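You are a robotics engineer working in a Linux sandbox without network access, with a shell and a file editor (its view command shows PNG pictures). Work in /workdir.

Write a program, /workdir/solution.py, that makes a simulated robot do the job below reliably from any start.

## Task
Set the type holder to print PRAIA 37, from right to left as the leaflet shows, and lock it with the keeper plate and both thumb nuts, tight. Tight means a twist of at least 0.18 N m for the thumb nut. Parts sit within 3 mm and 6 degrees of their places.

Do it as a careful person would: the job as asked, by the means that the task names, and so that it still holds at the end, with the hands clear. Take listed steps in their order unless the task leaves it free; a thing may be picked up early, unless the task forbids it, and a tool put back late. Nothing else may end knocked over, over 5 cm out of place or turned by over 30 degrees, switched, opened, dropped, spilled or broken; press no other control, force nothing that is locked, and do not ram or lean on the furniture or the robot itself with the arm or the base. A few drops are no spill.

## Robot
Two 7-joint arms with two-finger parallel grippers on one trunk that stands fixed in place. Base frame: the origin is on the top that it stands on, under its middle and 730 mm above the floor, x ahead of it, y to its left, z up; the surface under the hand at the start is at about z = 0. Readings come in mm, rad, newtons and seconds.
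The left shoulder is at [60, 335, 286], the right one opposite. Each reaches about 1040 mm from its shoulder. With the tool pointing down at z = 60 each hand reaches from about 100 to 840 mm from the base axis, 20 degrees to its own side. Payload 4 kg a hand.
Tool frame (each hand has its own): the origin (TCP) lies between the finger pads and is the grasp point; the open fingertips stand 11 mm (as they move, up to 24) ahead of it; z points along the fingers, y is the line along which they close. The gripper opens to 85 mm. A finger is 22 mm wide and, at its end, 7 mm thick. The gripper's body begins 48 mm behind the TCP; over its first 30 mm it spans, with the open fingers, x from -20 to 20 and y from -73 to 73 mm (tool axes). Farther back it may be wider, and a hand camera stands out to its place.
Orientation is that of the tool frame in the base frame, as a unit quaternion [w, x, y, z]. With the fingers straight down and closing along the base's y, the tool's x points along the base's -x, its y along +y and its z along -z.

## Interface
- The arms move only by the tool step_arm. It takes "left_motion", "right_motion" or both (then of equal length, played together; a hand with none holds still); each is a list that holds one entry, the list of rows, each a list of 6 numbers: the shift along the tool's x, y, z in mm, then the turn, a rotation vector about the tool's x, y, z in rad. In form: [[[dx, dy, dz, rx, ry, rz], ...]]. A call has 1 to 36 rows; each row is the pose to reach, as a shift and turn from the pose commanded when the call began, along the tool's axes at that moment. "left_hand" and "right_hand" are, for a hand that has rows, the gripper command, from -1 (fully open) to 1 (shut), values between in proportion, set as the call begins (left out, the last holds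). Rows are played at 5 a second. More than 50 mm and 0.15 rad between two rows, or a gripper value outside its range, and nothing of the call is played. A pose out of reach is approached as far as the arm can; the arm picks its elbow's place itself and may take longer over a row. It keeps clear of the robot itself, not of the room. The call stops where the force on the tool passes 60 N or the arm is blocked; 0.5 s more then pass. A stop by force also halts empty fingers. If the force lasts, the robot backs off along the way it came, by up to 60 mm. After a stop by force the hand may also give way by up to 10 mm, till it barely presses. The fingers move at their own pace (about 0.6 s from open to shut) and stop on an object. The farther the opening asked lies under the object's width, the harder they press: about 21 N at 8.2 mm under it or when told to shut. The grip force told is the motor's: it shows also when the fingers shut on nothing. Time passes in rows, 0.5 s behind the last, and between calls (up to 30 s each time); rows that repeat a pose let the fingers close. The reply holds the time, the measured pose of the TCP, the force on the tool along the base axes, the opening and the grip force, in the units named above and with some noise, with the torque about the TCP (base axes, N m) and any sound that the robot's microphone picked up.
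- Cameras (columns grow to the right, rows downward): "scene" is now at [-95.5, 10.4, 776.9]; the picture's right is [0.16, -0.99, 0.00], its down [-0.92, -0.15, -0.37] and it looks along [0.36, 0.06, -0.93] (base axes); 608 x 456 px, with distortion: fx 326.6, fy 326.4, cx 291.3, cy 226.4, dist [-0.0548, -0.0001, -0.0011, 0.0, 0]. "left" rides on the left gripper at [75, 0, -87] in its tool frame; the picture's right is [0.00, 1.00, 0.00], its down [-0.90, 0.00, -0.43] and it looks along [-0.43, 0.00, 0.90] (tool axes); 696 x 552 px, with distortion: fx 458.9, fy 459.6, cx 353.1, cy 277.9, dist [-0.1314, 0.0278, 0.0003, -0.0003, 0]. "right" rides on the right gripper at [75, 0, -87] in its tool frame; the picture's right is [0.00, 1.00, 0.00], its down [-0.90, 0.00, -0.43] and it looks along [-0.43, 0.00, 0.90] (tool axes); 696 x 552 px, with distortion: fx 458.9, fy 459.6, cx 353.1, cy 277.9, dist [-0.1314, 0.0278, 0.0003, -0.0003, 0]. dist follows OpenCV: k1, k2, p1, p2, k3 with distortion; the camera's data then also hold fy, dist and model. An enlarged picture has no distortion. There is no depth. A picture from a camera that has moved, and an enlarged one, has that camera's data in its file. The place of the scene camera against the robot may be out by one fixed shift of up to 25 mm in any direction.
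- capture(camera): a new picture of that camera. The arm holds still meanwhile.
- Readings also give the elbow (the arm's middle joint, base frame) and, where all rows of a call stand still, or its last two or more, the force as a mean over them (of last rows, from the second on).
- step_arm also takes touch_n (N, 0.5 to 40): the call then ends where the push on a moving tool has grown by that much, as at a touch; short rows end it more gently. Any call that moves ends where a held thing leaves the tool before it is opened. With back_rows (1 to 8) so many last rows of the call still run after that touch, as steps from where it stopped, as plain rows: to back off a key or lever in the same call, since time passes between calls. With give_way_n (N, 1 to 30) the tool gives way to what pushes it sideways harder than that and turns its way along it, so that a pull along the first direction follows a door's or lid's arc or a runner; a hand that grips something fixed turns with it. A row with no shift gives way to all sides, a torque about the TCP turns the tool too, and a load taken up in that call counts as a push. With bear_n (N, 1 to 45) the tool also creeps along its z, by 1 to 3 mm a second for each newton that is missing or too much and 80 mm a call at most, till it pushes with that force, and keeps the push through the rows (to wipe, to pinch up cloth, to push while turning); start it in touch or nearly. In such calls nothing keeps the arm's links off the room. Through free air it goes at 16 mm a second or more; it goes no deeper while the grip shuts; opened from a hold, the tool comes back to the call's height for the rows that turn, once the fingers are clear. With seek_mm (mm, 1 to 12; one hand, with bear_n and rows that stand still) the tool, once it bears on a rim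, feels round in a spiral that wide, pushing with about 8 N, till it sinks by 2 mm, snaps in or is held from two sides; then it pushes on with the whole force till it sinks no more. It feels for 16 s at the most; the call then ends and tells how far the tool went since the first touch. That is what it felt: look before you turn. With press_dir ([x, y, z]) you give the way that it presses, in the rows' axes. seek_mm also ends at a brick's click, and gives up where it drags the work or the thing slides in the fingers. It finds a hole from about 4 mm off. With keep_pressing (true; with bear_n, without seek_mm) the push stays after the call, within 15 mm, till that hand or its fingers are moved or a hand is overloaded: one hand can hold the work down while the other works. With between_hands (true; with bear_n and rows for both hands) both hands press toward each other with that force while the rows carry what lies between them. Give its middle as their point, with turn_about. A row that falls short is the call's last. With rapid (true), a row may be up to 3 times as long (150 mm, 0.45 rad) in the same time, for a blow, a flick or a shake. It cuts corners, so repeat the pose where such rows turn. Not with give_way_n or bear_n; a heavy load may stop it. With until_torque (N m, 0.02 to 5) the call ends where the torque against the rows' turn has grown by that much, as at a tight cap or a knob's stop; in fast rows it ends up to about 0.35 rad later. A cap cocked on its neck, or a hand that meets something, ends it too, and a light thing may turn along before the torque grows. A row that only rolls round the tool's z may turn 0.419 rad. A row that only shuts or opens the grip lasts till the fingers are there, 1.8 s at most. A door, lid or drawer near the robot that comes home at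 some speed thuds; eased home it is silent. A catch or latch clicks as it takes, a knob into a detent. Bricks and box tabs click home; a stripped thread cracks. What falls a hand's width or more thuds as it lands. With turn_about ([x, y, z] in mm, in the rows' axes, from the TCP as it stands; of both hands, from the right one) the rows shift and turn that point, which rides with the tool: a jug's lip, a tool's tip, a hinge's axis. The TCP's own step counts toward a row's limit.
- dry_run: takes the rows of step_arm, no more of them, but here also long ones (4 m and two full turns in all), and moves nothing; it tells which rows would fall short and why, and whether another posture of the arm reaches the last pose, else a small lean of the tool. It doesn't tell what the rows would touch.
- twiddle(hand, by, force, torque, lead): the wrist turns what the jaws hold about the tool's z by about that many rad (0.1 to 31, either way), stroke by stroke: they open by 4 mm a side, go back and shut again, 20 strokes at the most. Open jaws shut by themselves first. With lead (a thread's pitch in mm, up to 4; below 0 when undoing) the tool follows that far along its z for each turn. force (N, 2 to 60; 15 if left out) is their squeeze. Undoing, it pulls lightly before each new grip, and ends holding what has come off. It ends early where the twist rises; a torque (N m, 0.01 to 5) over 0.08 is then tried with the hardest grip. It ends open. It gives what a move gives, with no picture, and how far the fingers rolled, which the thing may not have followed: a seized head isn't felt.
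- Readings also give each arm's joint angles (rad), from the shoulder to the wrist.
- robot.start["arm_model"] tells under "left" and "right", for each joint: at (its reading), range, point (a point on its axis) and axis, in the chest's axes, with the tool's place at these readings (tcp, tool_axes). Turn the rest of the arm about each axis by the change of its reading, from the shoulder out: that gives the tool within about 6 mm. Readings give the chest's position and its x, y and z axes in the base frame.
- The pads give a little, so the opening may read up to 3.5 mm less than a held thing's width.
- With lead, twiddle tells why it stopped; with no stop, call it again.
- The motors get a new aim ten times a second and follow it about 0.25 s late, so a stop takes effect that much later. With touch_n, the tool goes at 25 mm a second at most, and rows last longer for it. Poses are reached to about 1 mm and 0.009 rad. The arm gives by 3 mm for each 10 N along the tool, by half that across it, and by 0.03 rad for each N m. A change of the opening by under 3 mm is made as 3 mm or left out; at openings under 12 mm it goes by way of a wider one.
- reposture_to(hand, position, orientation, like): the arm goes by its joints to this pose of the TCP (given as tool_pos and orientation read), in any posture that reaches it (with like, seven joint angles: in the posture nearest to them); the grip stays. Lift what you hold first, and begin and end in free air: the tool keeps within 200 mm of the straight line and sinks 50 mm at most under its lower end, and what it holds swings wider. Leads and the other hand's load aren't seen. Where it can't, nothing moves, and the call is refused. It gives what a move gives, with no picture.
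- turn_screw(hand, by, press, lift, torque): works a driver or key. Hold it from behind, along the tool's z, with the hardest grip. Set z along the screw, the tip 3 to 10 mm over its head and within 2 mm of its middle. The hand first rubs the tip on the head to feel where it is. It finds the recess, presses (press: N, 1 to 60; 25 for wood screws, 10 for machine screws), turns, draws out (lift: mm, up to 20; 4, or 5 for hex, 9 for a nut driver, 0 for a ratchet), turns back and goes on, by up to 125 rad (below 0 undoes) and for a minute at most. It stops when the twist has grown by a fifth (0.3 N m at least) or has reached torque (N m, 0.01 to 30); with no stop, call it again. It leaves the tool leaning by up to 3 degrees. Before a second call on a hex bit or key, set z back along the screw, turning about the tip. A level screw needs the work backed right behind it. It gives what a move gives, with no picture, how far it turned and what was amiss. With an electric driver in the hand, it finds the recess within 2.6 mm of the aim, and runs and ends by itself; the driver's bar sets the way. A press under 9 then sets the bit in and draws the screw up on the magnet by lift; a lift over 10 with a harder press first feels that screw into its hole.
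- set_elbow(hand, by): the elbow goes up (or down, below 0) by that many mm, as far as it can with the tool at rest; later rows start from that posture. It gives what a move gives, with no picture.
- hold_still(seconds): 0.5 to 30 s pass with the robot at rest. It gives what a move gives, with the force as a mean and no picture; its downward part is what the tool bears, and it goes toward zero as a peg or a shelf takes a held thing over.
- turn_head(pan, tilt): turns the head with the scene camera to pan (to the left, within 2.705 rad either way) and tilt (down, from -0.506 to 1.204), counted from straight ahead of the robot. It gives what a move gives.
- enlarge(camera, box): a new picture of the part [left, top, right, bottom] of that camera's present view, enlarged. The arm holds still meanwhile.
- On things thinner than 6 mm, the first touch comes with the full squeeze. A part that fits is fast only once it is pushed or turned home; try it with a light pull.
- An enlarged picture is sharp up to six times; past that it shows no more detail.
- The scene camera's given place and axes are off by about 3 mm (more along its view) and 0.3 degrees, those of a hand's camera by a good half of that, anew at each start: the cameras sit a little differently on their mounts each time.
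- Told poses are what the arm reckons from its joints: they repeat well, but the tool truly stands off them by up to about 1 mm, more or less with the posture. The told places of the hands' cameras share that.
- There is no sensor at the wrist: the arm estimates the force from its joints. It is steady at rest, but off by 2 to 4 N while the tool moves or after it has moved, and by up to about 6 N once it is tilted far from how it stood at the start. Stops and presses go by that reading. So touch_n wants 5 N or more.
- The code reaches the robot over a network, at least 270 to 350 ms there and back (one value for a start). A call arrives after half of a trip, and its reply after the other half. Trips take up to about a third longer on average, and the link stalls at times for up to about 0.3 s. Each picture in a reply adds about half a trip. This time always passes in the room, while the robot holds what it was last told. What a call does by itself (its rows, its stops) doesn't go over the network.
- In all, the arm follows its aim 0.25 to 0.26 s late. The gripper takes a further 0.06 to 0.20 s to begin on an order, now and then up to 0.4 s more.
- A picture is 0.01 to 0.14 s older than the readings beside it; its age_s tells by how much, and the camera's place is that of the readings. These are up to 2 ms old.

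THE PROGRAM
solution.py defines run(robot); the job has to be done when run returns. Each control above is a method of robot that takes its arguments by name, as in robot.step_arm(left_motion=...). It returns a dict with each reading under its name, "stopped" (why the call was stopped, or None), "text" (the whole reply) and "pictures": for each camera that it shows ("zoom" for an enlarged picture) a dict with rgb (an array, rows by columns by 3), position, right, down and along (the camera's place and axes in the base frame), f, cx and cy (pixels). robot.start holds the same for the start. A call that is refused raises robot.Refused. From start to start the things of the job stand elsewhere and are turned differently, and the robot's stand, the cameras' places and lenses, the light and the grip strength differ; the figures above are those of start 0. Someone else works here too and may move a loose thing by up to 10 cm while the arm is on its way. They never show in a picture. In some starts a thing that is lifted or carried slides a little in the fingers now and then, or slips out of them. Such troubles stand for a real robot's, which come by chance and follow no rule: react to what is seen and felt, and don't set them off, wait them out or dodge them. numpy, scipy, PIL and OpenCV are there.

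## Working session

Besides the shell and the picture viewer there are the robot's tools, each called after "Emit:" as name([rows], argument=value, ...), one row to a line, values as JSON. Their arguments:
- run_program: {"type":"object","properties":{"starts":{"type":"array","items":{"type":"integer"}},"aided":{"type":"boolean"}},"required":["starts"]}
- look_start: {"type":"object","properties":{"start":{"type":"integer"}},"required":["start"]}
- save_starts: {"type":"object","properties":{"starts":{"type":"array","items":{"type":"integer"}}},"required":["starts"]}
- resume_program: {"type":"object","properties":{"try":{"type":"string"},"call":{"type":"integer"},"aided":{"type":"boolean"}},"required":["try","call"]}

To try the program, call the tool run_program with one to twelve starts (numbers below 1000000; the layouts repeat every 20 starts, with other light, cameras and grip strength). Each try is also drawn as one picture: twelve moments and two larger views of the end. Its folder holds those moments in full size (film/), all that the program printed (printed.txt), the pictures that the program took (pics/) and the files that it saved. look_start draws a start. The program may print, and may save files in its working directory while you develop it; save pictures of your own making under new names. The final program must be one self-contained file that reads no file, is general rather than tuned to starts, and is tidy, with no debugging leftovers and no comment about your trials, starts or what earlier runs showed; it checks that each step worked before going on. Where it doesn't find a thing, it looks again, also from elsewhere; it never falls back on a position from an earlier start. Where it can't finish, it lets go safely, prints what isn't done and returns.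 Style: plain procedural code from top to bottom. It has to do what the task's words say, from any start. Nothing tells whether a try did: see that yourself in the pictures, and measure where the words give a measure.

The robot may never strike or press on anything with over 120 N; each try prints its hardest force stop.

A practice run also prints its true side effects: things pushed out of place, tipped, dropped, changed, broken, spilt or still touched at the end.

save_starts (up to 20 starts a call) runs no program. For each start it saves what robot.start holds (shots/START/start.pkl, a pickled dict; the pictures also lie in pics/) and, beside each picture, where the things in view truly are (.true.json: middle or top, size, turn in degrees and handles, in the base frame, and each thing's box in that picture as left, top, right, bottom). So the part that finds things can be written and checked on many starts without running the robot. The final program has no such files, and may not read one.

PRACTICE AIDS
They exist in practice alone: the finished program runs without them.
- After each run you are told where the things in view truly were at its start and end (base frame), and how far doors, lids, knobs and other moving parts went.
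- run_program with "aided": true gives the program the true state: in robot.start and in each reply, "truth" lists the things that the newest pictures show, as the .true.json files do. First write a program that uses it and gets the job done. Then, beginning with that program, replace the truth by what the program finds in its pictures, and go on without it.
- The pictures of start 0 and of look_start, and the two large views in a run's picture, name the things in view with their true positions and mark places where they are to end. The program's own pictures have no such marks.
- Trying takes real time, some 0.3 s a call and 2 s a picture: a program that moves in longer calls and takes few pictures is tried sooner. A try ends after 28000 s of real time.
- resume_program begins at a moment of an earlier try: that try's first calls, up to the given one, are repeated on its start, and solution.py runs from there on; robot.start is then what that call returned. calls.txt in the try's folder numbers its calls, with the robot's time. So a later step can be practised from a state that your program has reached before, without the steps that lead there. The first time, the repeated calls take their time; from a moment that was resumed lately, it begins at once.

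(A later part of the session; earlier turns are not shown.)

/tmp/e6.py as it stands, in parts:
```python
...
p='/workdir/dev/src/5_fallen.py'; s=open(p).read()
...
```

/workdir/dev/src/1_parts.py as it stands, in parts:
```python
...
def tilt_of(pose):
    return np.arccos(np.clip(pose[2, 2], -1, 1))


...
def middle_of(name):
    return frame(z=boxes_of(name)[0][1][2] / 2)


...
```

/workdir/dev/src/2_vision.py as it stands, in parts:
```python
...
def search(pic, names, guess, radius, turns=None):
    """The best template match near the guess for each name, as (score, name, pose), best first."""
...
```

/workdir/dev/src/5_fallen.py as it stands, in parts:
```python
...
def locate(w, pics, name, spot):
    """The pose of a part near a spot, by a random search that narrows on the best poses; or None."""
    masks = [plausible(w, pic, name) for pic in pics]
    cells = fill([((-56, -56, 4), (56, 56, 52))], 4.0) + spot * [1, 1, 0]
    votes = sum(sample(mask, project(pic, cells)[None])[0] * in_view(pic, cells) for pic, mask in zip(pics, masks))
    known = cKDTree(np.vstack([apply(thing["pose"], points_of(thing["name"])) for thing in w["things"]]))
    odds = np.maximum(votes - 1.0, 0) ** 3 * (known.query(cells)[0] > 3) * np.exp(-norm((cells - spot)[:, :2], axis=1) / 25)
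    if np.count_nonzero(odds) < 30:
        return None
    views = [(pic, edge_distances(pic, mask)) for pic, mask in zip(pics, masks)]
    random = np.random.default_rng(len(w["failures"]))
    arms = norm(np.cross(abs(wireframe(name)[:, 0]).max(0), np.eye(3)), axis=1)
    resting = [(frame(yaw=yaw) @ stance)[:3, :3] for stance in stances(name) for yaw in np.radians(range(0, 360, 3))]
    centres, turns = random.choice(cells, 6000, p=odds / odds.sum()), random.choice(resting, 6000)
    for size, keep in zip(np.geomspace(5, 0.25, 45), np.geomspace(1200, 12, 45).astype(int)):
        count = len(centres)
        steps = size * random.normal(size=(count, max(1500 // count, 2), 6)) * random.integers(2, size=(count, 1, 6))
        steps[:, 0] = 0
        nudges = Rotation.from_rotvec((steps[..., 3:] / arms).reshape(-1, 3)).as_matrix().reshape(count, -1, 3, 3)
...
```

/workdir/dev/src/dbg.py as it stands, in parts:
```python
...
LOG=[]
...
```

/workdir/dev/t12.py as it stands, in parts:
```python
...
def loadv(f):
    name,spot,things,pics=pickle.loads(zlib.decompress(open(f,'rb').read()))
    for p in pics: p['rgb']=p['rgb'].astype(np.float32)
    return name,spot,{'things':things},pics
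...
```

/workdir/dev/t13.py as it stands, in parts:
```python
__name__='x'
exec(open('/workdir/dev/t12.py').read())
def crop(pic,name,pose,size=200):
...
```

View /workdir/dev/a.png

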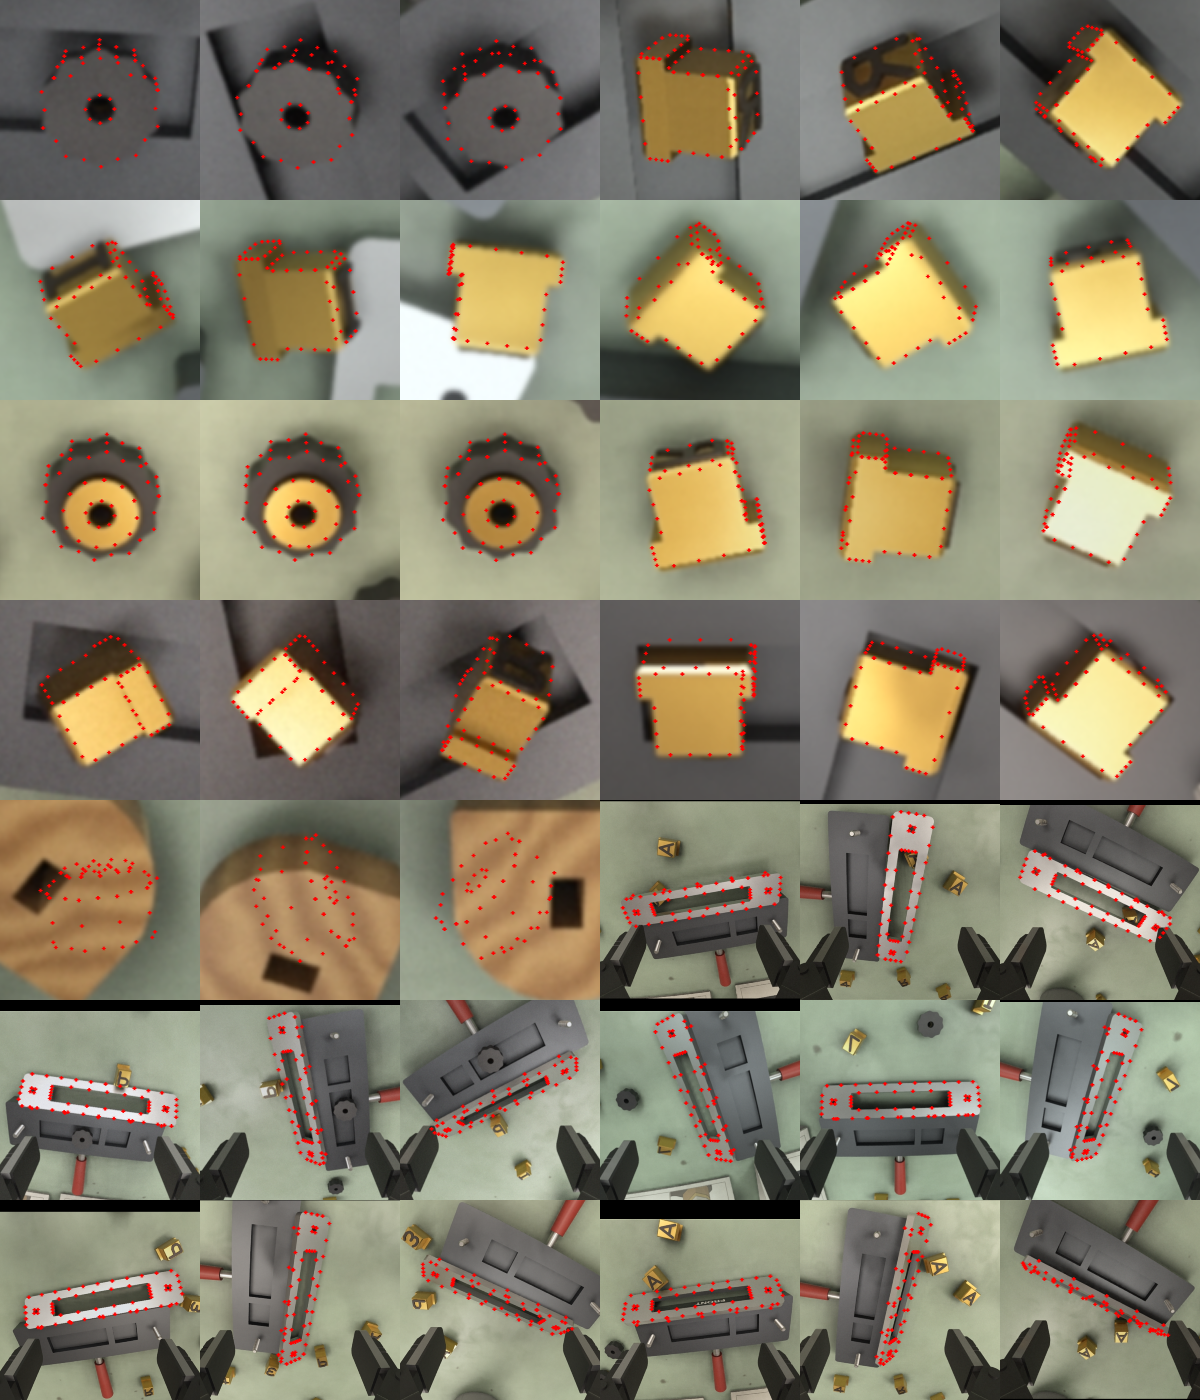

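```bash
cd /workdir/dev; cat > t14.py <<'E'
__name__='x'
exec(open('/workdir/dev/t12.py').read())
def log(*a): LOG.append(' '.join(map(str,a)))
for f in sorted(glob.glob(f'/workdir/runs/{sys.argv[1]}/views_*.pkl'),key=lambda f:(f.split('/')[3],int(f.split('_')[-1][:-4]))):
    n,spot,w,pics=loadv(f); w['failures']=[0]*int(sys.argv[2]); LOG.clear(); locate(w,pics,n,spot)
    c=f[28:-4].replace('/views','')
    if LOG:
        q=float(LOG[0].split()[3]); p=w['located']
        print(c,n[0],q,*([(p@middle_of(n))[:3,3].round().astype(int).tolist(),round(np.degrees(tilt_of(p)))] if q>0.55 else []),end='; ')
E
(python3 t14.py '015_start[1-3]' 1 > /tmp/a.txt &  python3 t14.py '015_start[4-6]' 1 > /tmp/b.txt; wait); cat /tmp/a.txt /tmp/b.txt; echo
python3 - <<'E'
import glob,re
ok=[];bad=[]
for f in glob.glob('/workdir/runs/01[45]*/log.txt'):
    L=[l for l in open(f) if not l.startswith('      >')]
    for a,b in zip(L,L[1:]):
        if a.startswith('pick'):
            ps=[eval(x) for x in re.findall(r'\[.*?\]',a)]; h=a.split()[2]; s=1 if h=='right' else -1
            m=re.search(r'fall short: row ([\d, ]+) \(row \d+: ([^;(]*)',b)
            if m:
                rows=eval('['+m.group(1)+']'); p=ps[-1] if rows[0]>14 and len(ps)>1 else ps[0]
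                bad.append((m.group(2)[:12],h[0],rows[0],rows[-1],s*p[0],round(p[1]),p[3],round((p[4]**2+p[5]**2)**.5,1)))
            else: ok+= [(s*p[0],round(p[1]),p[3]) for p in ps]
for b in sorted(set(bad)): print(*b,end=' | ')
print(); print(sorted(set(ok))[-28:])
E
```

```text
ws_102 n 0.74 [379, 9, 24] 9; ws_117 n 0.42; ws_162 n 0.4; ws_212 n 0.41; ws_296 p 0.83 [325, 25, 16] 37; ws_337 p 0.21; ws_361 p 0.17; ws_378 p 0.19; ws_397 n 0.72 [378, 9, 24] 10; ws_422 n 0.52; ws_462 p 0.91 [325, 24, 16] 36; ws_479 p 0.22; ws_503 p 0.18; ws_520 p 0.19; ws_529 p 0.22; ws_549 n 0.74 [378, 9, 24] 9; ws_574 n 0.56 [352, -378, 27] 62; ws_97 R 0.87 [350, -41, 27] 63; ws_319 p 0.92 [329, -99, 15] 33; ws_375 p 0.9 [329, -98, 15] 34; ws_393 p 0.7 [330, -98, 16] 34; ws_413 p 0.5; ws_432 p 0.51; ws_600 p 0.9 [329, -98, 15] 34; ws_619 p 0.91 [329, -98, 15] 34; ws_97 I 0.82 [306, -86, 11] 63; ws_146 I 0.79 [303, -89, 11] 60; ws_354 P 0.77 [335, 102, 7] 90; ws_416 P 0.82 [284, 189, 7] 91; ws_100 n 0.32; ws_116 n 0.8 [357, -153, 8] 179; ws_333 R 0.77 [394, -97, 8] 88; ws_463 p 0.89 [247, 63, 15] 36; ws_482 p 0.18; ws_499 p 0.19; ws_516 p 0.19; ws_534 p 0.2; ws_570 p 0.91 [247, 63, 16] 36; ws_589 p 0.19; ws_605 p 0.18; ws_623 p 0.19; ws_641 p 0.19; ws_138 R 0.84 [377, 55, 30] 72; ws_316 P 0.74 [377, 50, 21] 89; ws_361 P 0.72 [377, 50, 22] 93; ws_99 A 0.5; ws_116 A 0.47; ws_156 A 0.42; ws_175 p 0.9 [269, 37, 28] 3; ws_226 A 0.55; ws_245 A 0.49; ws_262 A 0.42; ws_281 p 0.9 [276, 36, 27] 1; ws_339 p 0.9 [283, 36, 27] 4; ws_391 p 0.88 [290, 36, 27] 3; ws_443 p 0.88 [290, 36, 25] 24; ws_505 p 0.88 [302, 35, 26] 0; ws_557 p 0.89 [302, 35, 26] 0; ws_608 p 0.86 [284, 35, 19] 54; ws_627 p 0.18; ws_644 p 0.2; ws_661 p 0.2; ws_679 p 0.21; ws_717 p 0.47; ws_736 p 0.17; ws_752 p 0.19; ws_770 p 0.2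; ws_787 p 0.2; 
joint 6, 7 a l 9 14 1.02 530 1.53 0.0 | joint 6, 7 a l 10 14 0.98 541 1.57 0.0 | joint 6, 7 a l 10 14 1.06 519 1.49 0.0 | joint 6, 7 a l 18 27 1.32 611 1.78 0.0 | joint 6, 7 a l 20 27 1.22 382 1.46 0.0 | joint 6, 7 a r 16 20 1.37 398 2.31 0.7 | joint 6, 7 a r 16 22 1.27 350 2.41 0.7 | joint 6, 7 a r 16 22 1.31 337 2.37 0.7 | joint 6, 7 a r 16 27 1.52 415 1.64 0.7 | joint 6, 7 a r 18 19 1.27 607 -1.69 0.0 | joint 6, 7 a r 19 27 1.4 448 1.51 0.0 | joint 7 at i l 11 14 1.15 487 1.43 0.4 | joint 7 at i l 12 14 1.0 473 1.39 0.1 | joint 7 at i l 12 14 1.06 507 1.52 0.3 | joint 7 at i l 22 27 1.24 542 0.85 0.0 | joint 7 at i r 12 14 1.21 542 1.01 0.2 | joint 7 at i r 18 20 1.29 612 -1.19 0.0 | joint 7 at i r 22 27 1.25 595 1.48 0.0 | the arm woul l 23 27 1.23 284 2.19 0.0 | the arm woul l 23 27 1.27 421 1.38 0.0 | the arm woul l 26 27 1.43 562 -2.43 0.0 | the arm woul r 8 14 1.31 548 2.48 0.0 | the arm woul r 10 14 1.4 448 1.51 0.0 | the arm woul r 12 14 1.31 548 0.91 0.0 | the arm woul r 13 14 1.31 548 1.95 0.0 | the arm woul r 20 27 1.29 503 1.74 0.0 | the arm woul r 21 27 1.4 560 1.32 0.0 | the arm woul r 22 27 1.33 562 1.4 0.0 | the arm woul r 22 27 1.37 490 0.73 0.0 | the arm woul r 23 27 1.38 553 1.87 0.0 | the arm woul r 24 27 1.13 263 1.07 0.0 | the arm woul r 24 27 1.32 567 1.93 0.0 | the arm woul r 26 26 1.32 679 -1.61 0.2 | the arm woul r 26 27 1.39 659 -1.68 0.0 | 
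[(1.33, 543, 0.76), (1.33, 608, 0.2), (1.34, 376, 0.35), (1.34, 429, -1.95), (1.34, 558, -1.76), (1.35, 555, 2.42), (1.35, 635, -1.3), (1.36, 382, 0.31), (1.36, 383, -1.24), (1.37, 516, -1.96), (1.38, 591, -2.48), (1.39, 573, -1.11), (1.4, 440, 1.04), (1.4, 448, -1.64), (1.4, 556, -2.38), (1.4, 578, -1.81), (1.41, 466, -0.22), (1.42, 443, -0.32), (1.42, 529, -2.01), (1.42, 560, -0.85), (1.42, 562, -2.1), (1.42, 569, -2.16), (1.43, 388, -1.97), (1.43, 544, -0.8), (1.44, 500, -0.42), (1.45, 260, -2.61), (1.46, 384, -0.41), (1.49, 427, -1.37)]
```

```bash
cd /workdir/dev; ls; wc -l src/*; cat build.sh; cat src/1_parts.py src/2_vision.py
```

```text
a.png
b.png
base.py
build.sh
bundle.py
cases.py
col.py
ed.py
edge.py
m0.png
m1.png
m2.png
m3.png
m4.png
map_0.png
mont.py
ortho.py
resume.sh
scale.py
src
src_v1
t1.py
t10.py
t11.py
t12.py
t13.py
t14.py
t2.py
t3.py
t4.py
t5.py
t6.py
t7.py
t8.py
t9.py
tab.py
vt.py
x1.py
x2.py
x3.py
  191 src/1_parts.py
  327 src/2_vision.py
  167 src/3_motion.py
  223 src/4_survey.py
  136 src/5_fallen.py
  251 src/6_grasp.py
  237 src/7_job.py
   38 src/dbg.py
 1570 total
cd /workdir/dev
if [ "$1" = final ]; then cat src/[1-9]*.py | grep -v '#DBG' > ../solution.py; else cat src/[1-9]*.py src/dbg.py $1 > ../solution.py; fi
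python3 -c "import runpy;runpy.run_path('/workdir/solution.py')"
"""Set the type holder to PRAIA 37 and lock it with the keeper plate and both thumb nuts.

The head camera maps the table. The hand cameras, calibrated on the holder, measure each part
before it is gripped, again in the fingers and once more in its place.
Lengths are in mm and angles in rad; poses are 4 x 4 matrices in the base frame.
"""
from collections import Counter
from functools import cache, lru_cache
from itertools import chain, islice, product

import cv2
import numpy as np
from numpy.linalg import inv, norm
from scipy.optimize import least_squares
from scipy.spatial import cKDTree
from scipy.spatial.transform import Rotation

# ---------------------------------------------------------------------------------------------
# The parts. Each has its origin under its middle. The holder's x runs to the right as seen from
# its front and its y toward the handle; a slug's y points to the top of its mirrored glyph.
# ---------------------------------------------------------------------------------------------

POCKETS = (("PRAIA", -20.95, 60.65), ("37", -60.65, -29.45))  # text, left end, right end
HOLDER_X, HOLDER_Y, HOLDER_TOP = 105.0, 34.0, 22.0
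POCKET_Y, POCKET_FLOOR = 13.35, 14.0
STUD_X, STUD_TOP, THREAD, PITCH = 84.0, 46.0, 6.0, 1.0
PLATE_X, PLATE_Y, PLATE_TOP = 99.0, 21.0, 8.0
WINDOW_X, WINDOW_Y = 61.4, 10.55
NUT_RADIUS, NUT_LOBE, NUT_BORE, NUT_TOP = 13.4, 0.6, 3.35, 16.0
COLLAR_RADIUS, COLLAR_TOP = 8.6, 4.0
FOOT_Y, FOOT_TOP, BODY_Y, FACE_TOP, GLYPH_TOP = 13.0, 7.9, 10.0, 24.4, 25.6
BEVEL_WIDTH, BEVEL_HEIGHT, STROKE = 0.8, 1.2, 2.62
WIDTHS = {"P": 15.0, "R": 16.5, "A": 18.0, "I": 12.0, "3": 15.8, "7": 14.2, "4": 17.0, "L": 13.5}
GLYPHS = {
    "P": [[(4.9, -7.25), (4.9, 7.25), (-1.96, 7.25), (-4.9, 5.36), (-4.9, 1.16), (-1.96, -0.73),
           (4.9, -0.73)]],
    "R": [[(5.65, -7.25), (5.65, 7.25), (-1.7, 7.25), (-4.75, 5.36), (-4.75, 1.74), (-1.7, 0),
           (5.65, 0)], [(0, 0), (-5.65, -7.25)]],
    "A": [[(-6.4, -7.25), (0, 7.25), (6.4, -7.25)], [(-4.4, -2.9), (4.4, -2.9)]],
    "I": [[(-3.4, 7.25), (3.4, 7.25)], [(0, 7.25), (0, -7.25)], [(-3.4, -7.25), (3.4, -7.25)]],
    "3": [[(5.3, 5.5), (2.65, 7.25), (-2.12, 7.25), (-4.77, 5.22), (-4.77, 2.32), (-2.12, 0.44),
           (1.6, 0.44)],
          [(-2.12, 0.44), (-5.3, -1.74), (-5.3, -5.22), (-2.33, -7.25), (2.65, -7.25), (5.3, -5.5)]],
    "7": [[(4.5, 7.25), (-4.5, 7.25), (1.8, -7.25)]],
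    "4": [[(-2.9, -7.25), (-2.9, 7.25), (5.9, -2.9), (-5.9, -2.9)]],
    "L": [[(4.15, 7.25), (4.15, -7.25), (-4.15, -7.25)]],
}
LEAFLET_SLOPE = 1.4  # the leaflets stand behind the work and lean back
FIRM_TWIST, LEAST_TWIST = 0.28, 0.21  # N m; the job asks for at least 0.18
RUNNING_TWIST = 0.08  # N m; a nut that takes more than this before it is down sits askew

# ---------------------------------------------------------------------------------------------
# The robot
# ---------------------------------------------------------------------------------------------

SIDES = {"left": 1, "right": -1}
SHOULDER = np.array([60.0, 330.0, 286.0])
UPPER_ARM, FOREARM, TOOL_LENGTH = 421.0, 314.0, 310.0
WRIST_REACH = (252.0, 715.0)  # from the shoulder
ROLL_OFFSET, ROLL_LIMIT, WRIST_BEND = 0.5, 2.7, 1.85
HEAD_POSES = ((0.0, 1.1), (0.15, 1.2), (-0.15, 1.0))  # pan, tilt
TRAVEL_ROOM, POINT_SPACING, ATTEMPTS = 16.0, 2.0, 24
UP = np.array([0.0, 0.0, 1.0])
ANY = np.zeros(3)
DOWN = np.diag([1.0, -1.0, -1.0, 1.0])


# ---------------------------------------------------------------------------------------------
# Geometry
# ---------------------------------------------------------------------------------------------

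def rigid(position, rotvec):
    pose = np.eye(4)
    pose[:3, :3] = cv2.Rodrigues(np.array(rotvec, float))[0]
    pose[:3, 3] = position
    return pose


def frame(x=0.0, y=0.0, z=0.0, yaw=0.0):
    return rigid((x, y, z), (0, 0, yaw))


def rotvec_of(pose):
    return Rotation.from_matrix(pose[:3, :3]).as_rotvec()


def yaw_of(pose):
    return np.arctan2(pose[1, 0], pose[0, 0])


def tilt_of(pose):
    return np.arccos(np.clip(pose[2, 2], -1, 1))


def lean_of(tool):
    return np.pi - tilt_of(tool)


def wrap(angle, period=2 * np.pi):
    return (angle + period / 2) % period - period / 2


def apply(pose, points):
    return np.asarray(points, float) @ pose[:3, :3].T + pose[:3, 3]


def apart(a, b):
    return norm(a[:2, 3] - b[:2, 3])


def fill(boxes, step):
    """Points that fill the boxes, each given by its low and high corner."""
    grids = [np.meshgrid(*(np.linspace(a, b, int(np.ceil(abs(b - a) / step)) + 1)
                           for a, b in zip(low, high))) for low, high in boxes]
    return np.vstack([np.stack(grid, -1).reshape(-1, 3) for grid in grids])


def boxes_of(name):
    """Boxes that enclose a part."""
    if name == "holder":
        return [((-HOLDER_X, -HOLDER_Y, 0), (HOLDER_X, HOLDER_Y, HOLDER_TOP)),
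                ((-9, HOLDER_Y, 0), (9, 125, 21)),
                *(((x - 3, -3, HOLDER_TOP), (x + 3, 3, STUD_TOP)) for x in (-STUD_X, STUD_X))]
    if name == "plate":
        return [((-PLATE_X, -PLATE_Y, 0), (PLATE_X, PLATE_Y, PLATE_TOP))]
    if name == "nut":
        return [*(((-x, -y, COLLAR_TOP), (x, y, NUT_TOP)) for x, y in ((13.4, 5), (10.5, 10.5), (5, 13.4))),
                ((-COLLAR_RADIUS, -COLLAR_RADIUS, 0), (COLLAR_RADIUS, COLLAR_RADIUS, COLLAR_TOP))]
    x = WIDTHS[name] / 2
    return [((-x, -BODY_Y, 0), (x, BODY_Y, GLYPH_TOP)), ((-x, -FOOT_Y, 0), (x, FOOT_Y, FOOT_TOP))]


@cache
def points_of(name):
    return fill(boxes_of(name), POINT_SPACING)


def middle_of(name):
    return frame(z=boxes_of(name)[0][1][2] / 2)


def stances(name):
    """The ways in which a part rests on the table: upright, on a side or an end, upside down."""
    if name == "plate":
        return [frame()]
    end = np.pi / 2 + (np.arctan2(FOOT_Y - BODY_Y, FACE_TOP - FOOT_TOP) if name in GLYPHS else 0)
    turns = (ANY, (0, np.pi / 2, 0), (0, -np.pi / 2, 0), (end, 0, 0), (-end, 0, 0), (0, np.pi, 0))
    return [rigid(-apply(rigid(ANY, turn), points_of(name))[:, 2].min() * UP, turn) for turn in turns]


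def stands_on_table(pose):
    return tilt_of(pose) < 0.2 and pose[2, 3] < 4


def twins(name):
    """The turns after which a part looks the same."""
    count = {"I": 2, "plate": 2, "nut": 10}.get(name, 1)
    return [frame(yaw=2 * np.pi * k / count) for k in range(count)]


def nearest_twin(name, pose, other):
    return max((pose @ twin for twin in twins(name)), key=lambda twin: twin[:3, 0] @ other[:3, 0])


def fingertip(opening):
    """How far the fingertips stand ahead of the TCP."""
    return np.sqrt(57.15 ** 2 - (opening / 2 - 5) ** 2) - 32.5


def finger_boxes(opening):
    """Boxes in the tool frame that enclose the fingers, from the tips to the knuckles."""
    y, tip = opening / 2, fingertip(opening)
    boxes = [((-11, y, tip - 14), (11, y + 8, tip)), ((-12, y, tip - 36), (12, y + 15, tip - 14)),
             ((-18, y, tip - 56), (18, y + 30, tip - 36))]
    return boxes + [((a[0], -b[1], a[2]), (b[0], -a[1], b[2])) for a, b in boxes]


@cache
def finger_points(opening):
    boxes = finger_boxes(opening)
    return np.vstack([fill(boxes[::3], 4.0), fill(boxes, 8.0)])


@cache
def wrist_points():
    """Points in the tool frame over the gripper's body, the camera and the wrist."""
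    return fill([((-20, -66, -78), (20, 66, -40)), ((-38, -42, -145), (38, 42, -78)),
                 ((55, -22, -115), (98, 22, -78)), ((-46, -46, -330), (46, 46, -145)),
                 ((46, -48, -190), (80, 48, -140))], 25.0)


# ---------------------------------------------------------------------------------------------
# Edge models. A row holds a point on an edge, the edge's direction, the normals of two faces that
# must be turned to the camera, and whether the picture is known to get brighter past the first.
# ---------------------------------------------------------------------------------------------

def edge(a, b, face, other=ANY, contrast=0, count=10, trim=0.08):
    along = np.linspace(trim, 1 - trim, count)[:, None]
    rest = np.r_[(b - a) / norm(b - a), face, other, contrast]
    return np.c_[a + (b - a) * along, np.tile(rest, (count, 1))]


def ring(centre, radius, contrast, count, lobe=0.0):
    t = np.arange(count) * 2 * np.pi / count + np.array([[0], [1e-4]])
    r = radius + lobe * np.cos(10 * t)
    here, ahead = np.stack([r * np.cos(t), r * np.sin(t), 0 * t], -1) + centre
    tangent = (ahead - here) / norm(ahead - here, axis=1)[:, None]
    return np.c_[here, tangent, np.tile(np.r_[UP, ANY, contrast], (count, 1))]


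def sides(x0, x1, y, z):
    """Start, end and outward normal of each side of a level rectangle."""
    corners = np.array([[x0, -y, z], [x1, -y, z], [x1, y, z], [x0, y, z]], float)
    return [(a, b, np.cross(b - a, UP) / norm(b - a))
            for a, b in zip(corners, np.roll(corners, -1, 0))]


def strokes(name):
    return [(np.r_[a, 0.0], np.r_[b, 0.0]) for line in GLYPHS[name] for a, b in zip(line, line[1:])]


def glyph_distance(name, points):
    """How far points lie outside the glyph, seen from above."""
    flat = points * [1, 1, 0]
    nearest = [a + np.clip((flat - a) @ (b - a) / norm(b - a) ** 2, 0, 1)[:, None] * (b - a)
               for a, b in strokes(name)]
    return norm(flat - nearest, axis=2).min(0) - STROKE / 2


@cache
def glyph_edges(name):
    """The glyph's far edges; its near walls and their mirror images in the brass are too vague."""
    rows = []
    for a, b in strokes(name) + [stroke[::-1] for stroke in strokes(name)]:
        out = np.cross(b - a, UP) / norm(b - a)
        offset = out * STROKE / 2 + UP * GLYPH_TOP
        rows.append(edge(a + offset, b + offset, UP, 0.1 * UP - out, 1, int(1.3 * norm(b - a)) + 2))
    rows = np.vstack(rows)
    return rows[glyph_distance(name, rows[:, :3] + 0.5 * np.cross(rows[:, 3:6], UP)) > 0.49]


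@cache
def edges_of(name):
    if name == "holder":
        rows = [edge(a, b, UP, count=int(norm(b - a) / 4), trim=6 / norm(b - a))
                for a, b, _ in sides(-HOLDER_X, HOLDER_X, HOLDER_Y, HOLDER_TOP)]
        rows += [edge(a, b, UP, -out, 1, 16) for _, left, right in POCKETS
                 for a, b, out in sides(left, right, POCKET_Y, HOLDER_TOP)]
        rows += [ring((x, 0, STUD_TOP), 2.0, 0, 14) for x in (-STUD_X, STUD_X)]
    elif name == "plate":
        rows = [edge(a, b, UP, count=int(norm(b - a) / 5) + 12, trim=6 / norm(b - a))
                for a, b, _ in sides(-PLATE_X, PLATE_X, PLATE_Y, PLATE_TOP)]
        rows += [edge(a, b, UP, count=24) for a, b, _ in sides(-WINDOW_X, WINDOW_X, WINDOW_Y, PLATE_TOP)]
        rows += [ring((x, 0, PLATE_TOP), 3.42, 1, 20) for x in (-STUD_X, STUD_X)]
    elif name == "nut":
        rows = [ring((0, 0, NUT_TOP), NUT_BORE, 1, 40), ring((0, 0, NUT_TOP), NUT_RADIUS, 0, 120, NUT_LOBE)]
    else:
        x, shoulder = WIDTHS[name] / 2, FACE_TOP - BEVEL_HEIGHT
        rows = [glyph_edges(name)]
        rows += [edge(a, b, UP, out + 0.2 * UP) for a, b, out
                 in sides(BEVEL_WIDTH - x, x - BEVEL_WIDTH, BODY_Y - BEVEL_WIDTH, FACE_TOP)]
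        for a, b, out in sides(-x, x, BODY_Y, shoulder):
            drop = UP * (shoulder - FOOT_TOP)
            rows += [edge(a, b, UP, out + 0.3 * UP), edge(a - drop, a, out, count=8),
                     edge(b - drop, b, out, np.cross(out, UP), count=8)]
        for a, b, out in sides(-x, x, FOOT_Y, 0):
            rows.append(edge(a + UP * BEVEL_HEIGHT, b + UP * BEVEL_HEIGHT, out, count=16))
            if abs(out[1]) > 0.5:
                rows.append(edge(a + UP * FOOT_TOP, b + UP * FOOT_TOP, UP))
    return np.vstack(rows)


# ---------------------------------------------------------------------------------------------
# Pictures
# ---------------------------------------------------------------------------------------------

def picture(w, camera, raw):
    """A picture with its camera's corrected pose and, for a hand camera, the tool's pose."""
    axes = np.c_[raw["right"], raw["down"], raw["along"]]
    told = rigid(raw["position"], rotvec_of(axes))
    pic = {"camera": camera, "told": told, "pose": told @ w["correction"][camera],
           "rgb": cv2.GaussianBlur(np.asarray(raw["rgb"], np.float32), (0, 0), 0.8),
           "f": np.array([raw["f"], raw.get("fy", raw["f"])]), "c": np.array([raw["cx"], raw["cy"]]),
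           "dist": raw.get("dist", np.zeros(5)), "covers": []}
    if camera in SIDES:
        w["mounts"][camera].append(inv(tool_pose(w, camera)) @ told)
        mount = np.mean(w["mounts"][camera], 0)
        pic["tool"] = told @ inv(rigid(mount[:3, 3], rotvec_of(mount)))
        boxes = finger_boxes(w["now"][camera + "_opening"]) + [((-20, -75, -140), (20, 75, -32))]
        pic["covers"] = [(pic["tool"], box) for box in boxes]
    return pic


def capture(w, camera):
    return picture(w, camera, w["robot"].capture(camera=camera)["pictures"][camera])


def enlarge(w, pic, point, radius):
    """An enlarged picture of what lies within radius of a point, from where pic was taken."""
    size = np.array(pic["rgb"].shape[1::-1])
    half = np.clip(radius * pic["f"][0] / norm(point - pic["pose"][:3, 3]) / size[1], 0.08, 0.45) * size
    middle = np.clip(project(pic, [point])[0], half, size - half)
    box = [int(v) for v in np.r_[middle - half, middle + half]]
    return picture(w, pic["camera"], w["robot"].enlarge(camera=pic["camera"], box=box)["pictures"]["zoom"])


def project(pic, points):
    local = apply(inv(pic["pose"]), points)
    x, y = np.clip(local[:, :2] / np.maximum(local[:, 2:], 1.0), -1.5, 1.5).T
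    k1, k2, p1, p2, k3 = pic["dist"]
    r2 = x * x + y * y
    gain = 1 + r2 * (k1 + r2 * (k2 + r2 * k3))
    return np.c_[x * gain + 2 * p1 * x * y + p2 * (r2 + 2 * x * x),
                 y * gain + 2 * p2 * x * y + p1 * (r2 + 2 * y * y)] * pic["f"] + pic["c"]


def in_view(pic, points, margin=4):
    pixels = project(pic, points)
    return ((pixels > margin) & (pixels < np.array(pic["rgb"].shape[1::-1]) - margin)).all(1)


def sample(image, pixels):
    return cv2.remap(image, pixels.astype(np.float32), None, cv2.INTER_LINEAR,
                     borderMode=cv2.BORDER_REPLICATE)


def disc(radius):
    return cv2.getStructuringElement(cv2.MORPH_ELLIPSE, (2 * radius + 1,) * 2)


def plane_grid(half_x, half_y, cell):
    x, y = np.meshgrid(*(np.arange(-int(h / cell), int(h / cell) + 1) * cell for h in (half_x, half_y)))
    return np.stack([x, y, 0 * x], -1)


def rectify(pic, plane, half, cell):
    """The picture laid out on the xy plane of a pose: columns along its x, rows along its y."""
    grid = plane_grid(half, half, cell)
    blur = 0.4 * cell * pic["f"][0] / norm(plane[:3, 3] - pic["pose"][:3, 3])
    pixels = project(pic, apply(plane, grid.reshape(-1, 3))).reshape(*grid.shape[:2], 2)
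    return sample(cv2.GaussianBlur(pic["rgb"], (0, 0), blur), pixels)


def tones(rgb):
    """Brightness, pinkness and yellowness, on a log scale so that the light only shifts them."""
    r, g, b = np.moveaxis(np.log(rgb + 8), -1, 0)
    return np.stack([(r + g) / 2, (r + b) / 2 - g, (r + g) / 2 - b], -1)


def against_table(pic, rgb):
    """Tones relative to those of the table, which is the greenest of the large bright areas in view."""
    values = tones(pic["rgb"][::4, ::4]).reshape(-1, 3)
    values = values[values[:, 0] > np.percentile(values[:, 0], 80) - 0.6]
    table = np.median(values[values[:, 1] < np.percentile(values[:, 1], 12) + 0.04], 0)
    return np.moveaxis(tones(rgb) - table, -1, 0)


def bare_table(pic):
    bright, pink, yellow = against_table(pic, pic["rgb"])
    return (abs(pink + 0.02) < 0.075) & (abs(yellow) < 0.25) & (bright > -0.7)


def brass(pic):
    bright, pink, yellow = against_table(pic, pic["rgb"])
    return (yellow > np.interp(bright, (0.1, 0.4), (0.3, -0.03))) & (pink < 0.06)


# ---------------------------------------------------------------------------------------------
# Finding a part: a template search in the plane of its top, then a fit of its edges
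# ---------------------------------------------------------------------------------------------

def search_plan(name):
    """Height of the plane that is searched, its cell size and the turns that are tried."""
    height, cell, period, step = {"holder": (HOLDER_TOP - 2, 2.5, 360, 3), "plate": (PLATE_TOP, 2.0, 180, 2),
                                  "nut": (NUT_TOP, 0.5, 36, 4)}.get(name, (FACE_TOP + 0.6, 0.4, 360, 5))
    return height, cell, np.radians(np.arange(-period / 2, period / 2, step))


@lru_cache(64)
def template(name, slant=(0, 0)):
    """A part's top in the searched plane. A nut's dark wall shows beside it as the view slants."""
    half = {"holder": (115, 130), "plate": (107, 29), "nut": (17, 17)}.get(name) or (WIDTHS[name] / 2, 9.7)
    grid = plane_grid(*half, search_plan(name)[1])
    x, y = np.abs(grid[..., 0]), grid[..., 1]
    if name == "holder":
        handle = (x < 9) & (y > 50) & (y < 125)
        layers = [(x < HOLDER_X) & (abs(y) < HOLDER_Y) | handle, 2.0 * handle]
    elif name == "plate":
        solid = (x < PLATE_X) & (abs(y) < PLATE_Y) & ((x > WINDOW_X) | (abs(y) > WINDOW_Y))
        layers = [solid & (np.hypot(x - STUD_X, y) > 3.4)]
    elif name == "nut":
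        cuts = [grid[..., 0] + 1j * y - depth * complex(*slant) for depth in np.linspace(0, NUT_TOP - COLLAR_TOP, 5)]
        outside = np.abs(cuts) > NUT_RADIUS + NUT_LOBE * np.cos(10 * np.angle(cuts))
        layers = [outside.all(0) + 1.5 * (np.hypot(x, y) > NUT_BORE)]
    else:
        layers = [np.clip(glyph_distance(name, grid.reshape(-1, 3)).reshape(x.shape) * 2.5 + 0.2, 0, 1)]
    return cv2.GaussianBlur(np.dstack(layers).astype(np.float32), (0, 0), 0.7)


def layers_for(name, pic, view):
    """What in a rectified view is compared with the part's template."""
    if name not in ("holder", "plate"):
        return np.log(view[..., 0] + 20)
    bright, pink, yellow = against_table(pic, view)
    foreign = np.clip((pink - 0.03) / 0.06, 0, 1)
    if name == "holder":
        return np.dstack([foreign, 2 * np.clip((pink + yellow / 2 - 0.3) / 0.22, 0, 1)])
    return foreign * np.clip((bright + 0.45) / 0.3, 0, 1) * np.clip((0.2 - yellow) / 0.15, 0, 1)


def search(pic, names, guess, radius, turns=None):
    """The best template match near the guess for each name, as (score, name, pose), best first."""
    height, cell, all_turns = search_plan(names[0])
    margin = int(radius / cell)
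    half = radius * 1.42 + max(norm(template(name).shape[:2]) for name in names) * cell / 2 + 2 * cell
    view = layers_for(names[0], pic, rectify(pic, guess @ frame(z=height), half, cell))
    view = (view + np.random.default_rng(0).normal(0, 0.02, view.shape)).astype(np.float32)
    mid = view.shape[0] // 2
    best = {name: (-1.0, name, guess) for name in names}
    for turn in all_turns if turns is None else turns:
        turned = cv2.warpAffine(view, cv2.getRotationMatrix2D((mid, mid), np.degrees(turn), 1), view.shape[:2])
        eye = apply(inv(guess @ frame(z=height, yaw=turn)), pic["pose"][:3, 3])
        for name in names:
            wanted = template(name, tuple(eye[:2] / eye[2])) if name == "nut" else template(name)
            rows, cols = np.array(wanted.shape[:2]) // 2 + margin
            window = turned[mid - rows:mid + rows + 1, mid - cols:mid + cols + 1]
            _, score, _, at = cv2.minMaxLoc(cv2.matchTemplate(window, wanted, cv2.TM_CCOEFF_NORMED))
            if score > best[name][0]:
                best[name] = score, name, guess @ frame(yaw=turn) @ frame(*(np.array(at) - margin) * cell)
    return sorted(best.values(), key=lambda found: -found[0])


def behind(points, eye, box, grow):
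    """Which points a box hides from the eye."""
    rays = eye - points + 1e-9
    a, b = (np.array(box[0]) - grow - points) / rays, (np.array(box[1]) + grow - points) / rays
    return np.maximum(np.minimum(a, b).max(1), 0) < np.minimum(np.maximum(a, b).min(1), 1)


def visible_edges(pic, name, rows, pose, covers):
    eye = apply(inv(pose), pic["pose"][:3, 3])
    rays = (eye - rows[:, :3]) / norm(eye - rows[:, :3], axis=1)[:, None]
    keep = ((rays * rows[:, 6:9]).sum(1) > 0.03) & ((rays * rows[:, 9:12]).sum(1) >= 0)
    keep &= in_view(pic, apply(pose, rows[:, :3]))
    if name in GLYPHS:
        low, high = boxes_of(name)[0]
        keep &= ~behind(rows[:, :3], eye, (low, (*high[:2], FACE_TOP - BEVEL_HEIGHT)), -0.1)
    for place, box in pic["covers"] + list(covers):
        local = inv(place) @ pose
        keep &= ~behind(apply(local, rows[:, :3]), apply(local, eye), box, 0.3)
    return rows[keep]


def edge_offsets(pic, pixels, normals, contrast, reach):
    """How far along its normal the strongest edge lies from each pixel, and how strong it is."""
    steps = np.arange(-np.ceil(reach) - 1, np.ceil(reach) + 1.1, 0.5)
    lines = pixels[:, None] + normals[:, None] * steps[:, None]
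    profile = sum(sample(pic["rgb"], lines + normals[:, None, ::-1] * [s, -s]) for s in (-1.5, 0, 1.5)) / 3
    slope = profile[:, 2:] - profile[:, :-2]
    size = np.where(contrast[:, None], 1.5 * np.maximum(slope[..., 0], 0), norm(slope, axis=2))
    before, here, after, steps = size[:, :-2], size[:, 1:-1], size[:, 2:], steps[2:-2]
    peaks = np.where((here >= before) & (here > after), here, 0)
    at = np.arange(len(pixels)), np.argmax(np.sqrt(peaks) * np.exp(-0.5 * (steps / reach) ** 2), 1)
    between = (before[at] - after[at]) / (before[at] - 2 * here[at] + after[at] - 1e-6)
    return steps[at[1]] + 0.25 * np.clip(between, -1, 1), peaks[at]


def fit_edges(pic, name, guess, spread, reach, covers=()):
    """Fit a part's edges to a picture; gives the pose and the share of the edges that was found.

    spread is how far the guess may be out in x, y, z and about them; reach how far edges are sought.
    """
    pivot = guess @ frame(z=search_plan(name)[0])

    def moved(change):
        return pivot @ rigid(change[:3], change[3:]) @ inv(pivot) @ guess

    scale = pic["f"][0] / norm(pivot[:3, 3] - pic["pose"][:3, 3])
    prior, change = np.diag(1 / np.square(spread)), np.zeros(6)
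    for turn, pixel_reach in enumerate(np.geomspace(max(reach * scale, 2.5), 2.0, 12)):
        pose = moved(change)
        rows = glyph_edges(name) if name in GLYPHS and turn < 5 else edges_of(name)
        rows = visible_edges(pic, name, rows, pose, covers)
        if len(rows) < 25:
            return guess, 0.0
        pixels = project(pic, apply(pose, rows[:, :3]))
        tangents = project(pic, apply(pose, rows[:, :3] + 0.01 * rows[:, 3:6])) - pixels
        normals = tangents[:, ::-1] * [-1, 1] / (norm(tangents, axis=1)[:, None] + 1e-12)
        offsets, strength = edge_offsets(pic, pixels, normals, rows[:, 12], pixel_reach)
        weights = np.minimum(strength / 10, 1) ** 2 / (1 + (offsets / (0.45 * pixel_reach)) ** 2) ** 2
        weights *= (2 / pixel_reach) ** 3
        slopes = np.array([((project(pic, apply(moved(change + step), rows[:, :3])) - pixels) * normals).sum(1)
                           for step in 1e-5 * np.eye(6)]) / 1e-5
        change += np.linalg.solve((slopes * weights) @ slopes.T + prior,
                                  slopes @ (weights * offsets) - prior @ change)
    return moved(change), np.mean((abs(offsets) < 0.8) & (strength > 3))


def best_fit(pic, name, guess, spread, reach, covers=()):
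    """Fit the edges, and again from a little to each side in case the fit was caught by a shadow."""
    best = fit_edges(pic, name, guess, spread, reach, covers)
    for shift in ((1, 0), (-1, 0), (0, 1), (0, -1)):
        if 0.3 < best[1] < 0.93:
            other = fit_edges(pic, name, best[0] @ frame(*shift), spread, 1.0, covers)
            best = other if other[1] > best[1] + 0.03 else best
    return best


def measure(pic, name, guess, radius, spread, turns=None, covers=()):
    """The pose of a part that lies within radius of the guess, or None where it isn't there."""
    rivals = tuple(GLYPHS) if name in GLYPHS and turns is None else (name,)
    score, found, match = search(pic, rivals, guess, radius, turns)[0]
    fits = [best_fit(pic, name, start, spread, 2 * search_plan(name)[1], covers) for start in (match, guess)]
    pose, share = max(fits, key=lambda fit: fit[1])
    log(f"   measure {name}: {found} score {score:.2f} share {share:.2f} {show(pose)} from guess {show(inv(guess) @ pose)}")  #DBG
    return nearest_twin(name, pose, guess) if found == name and share > 0.6 else None
```

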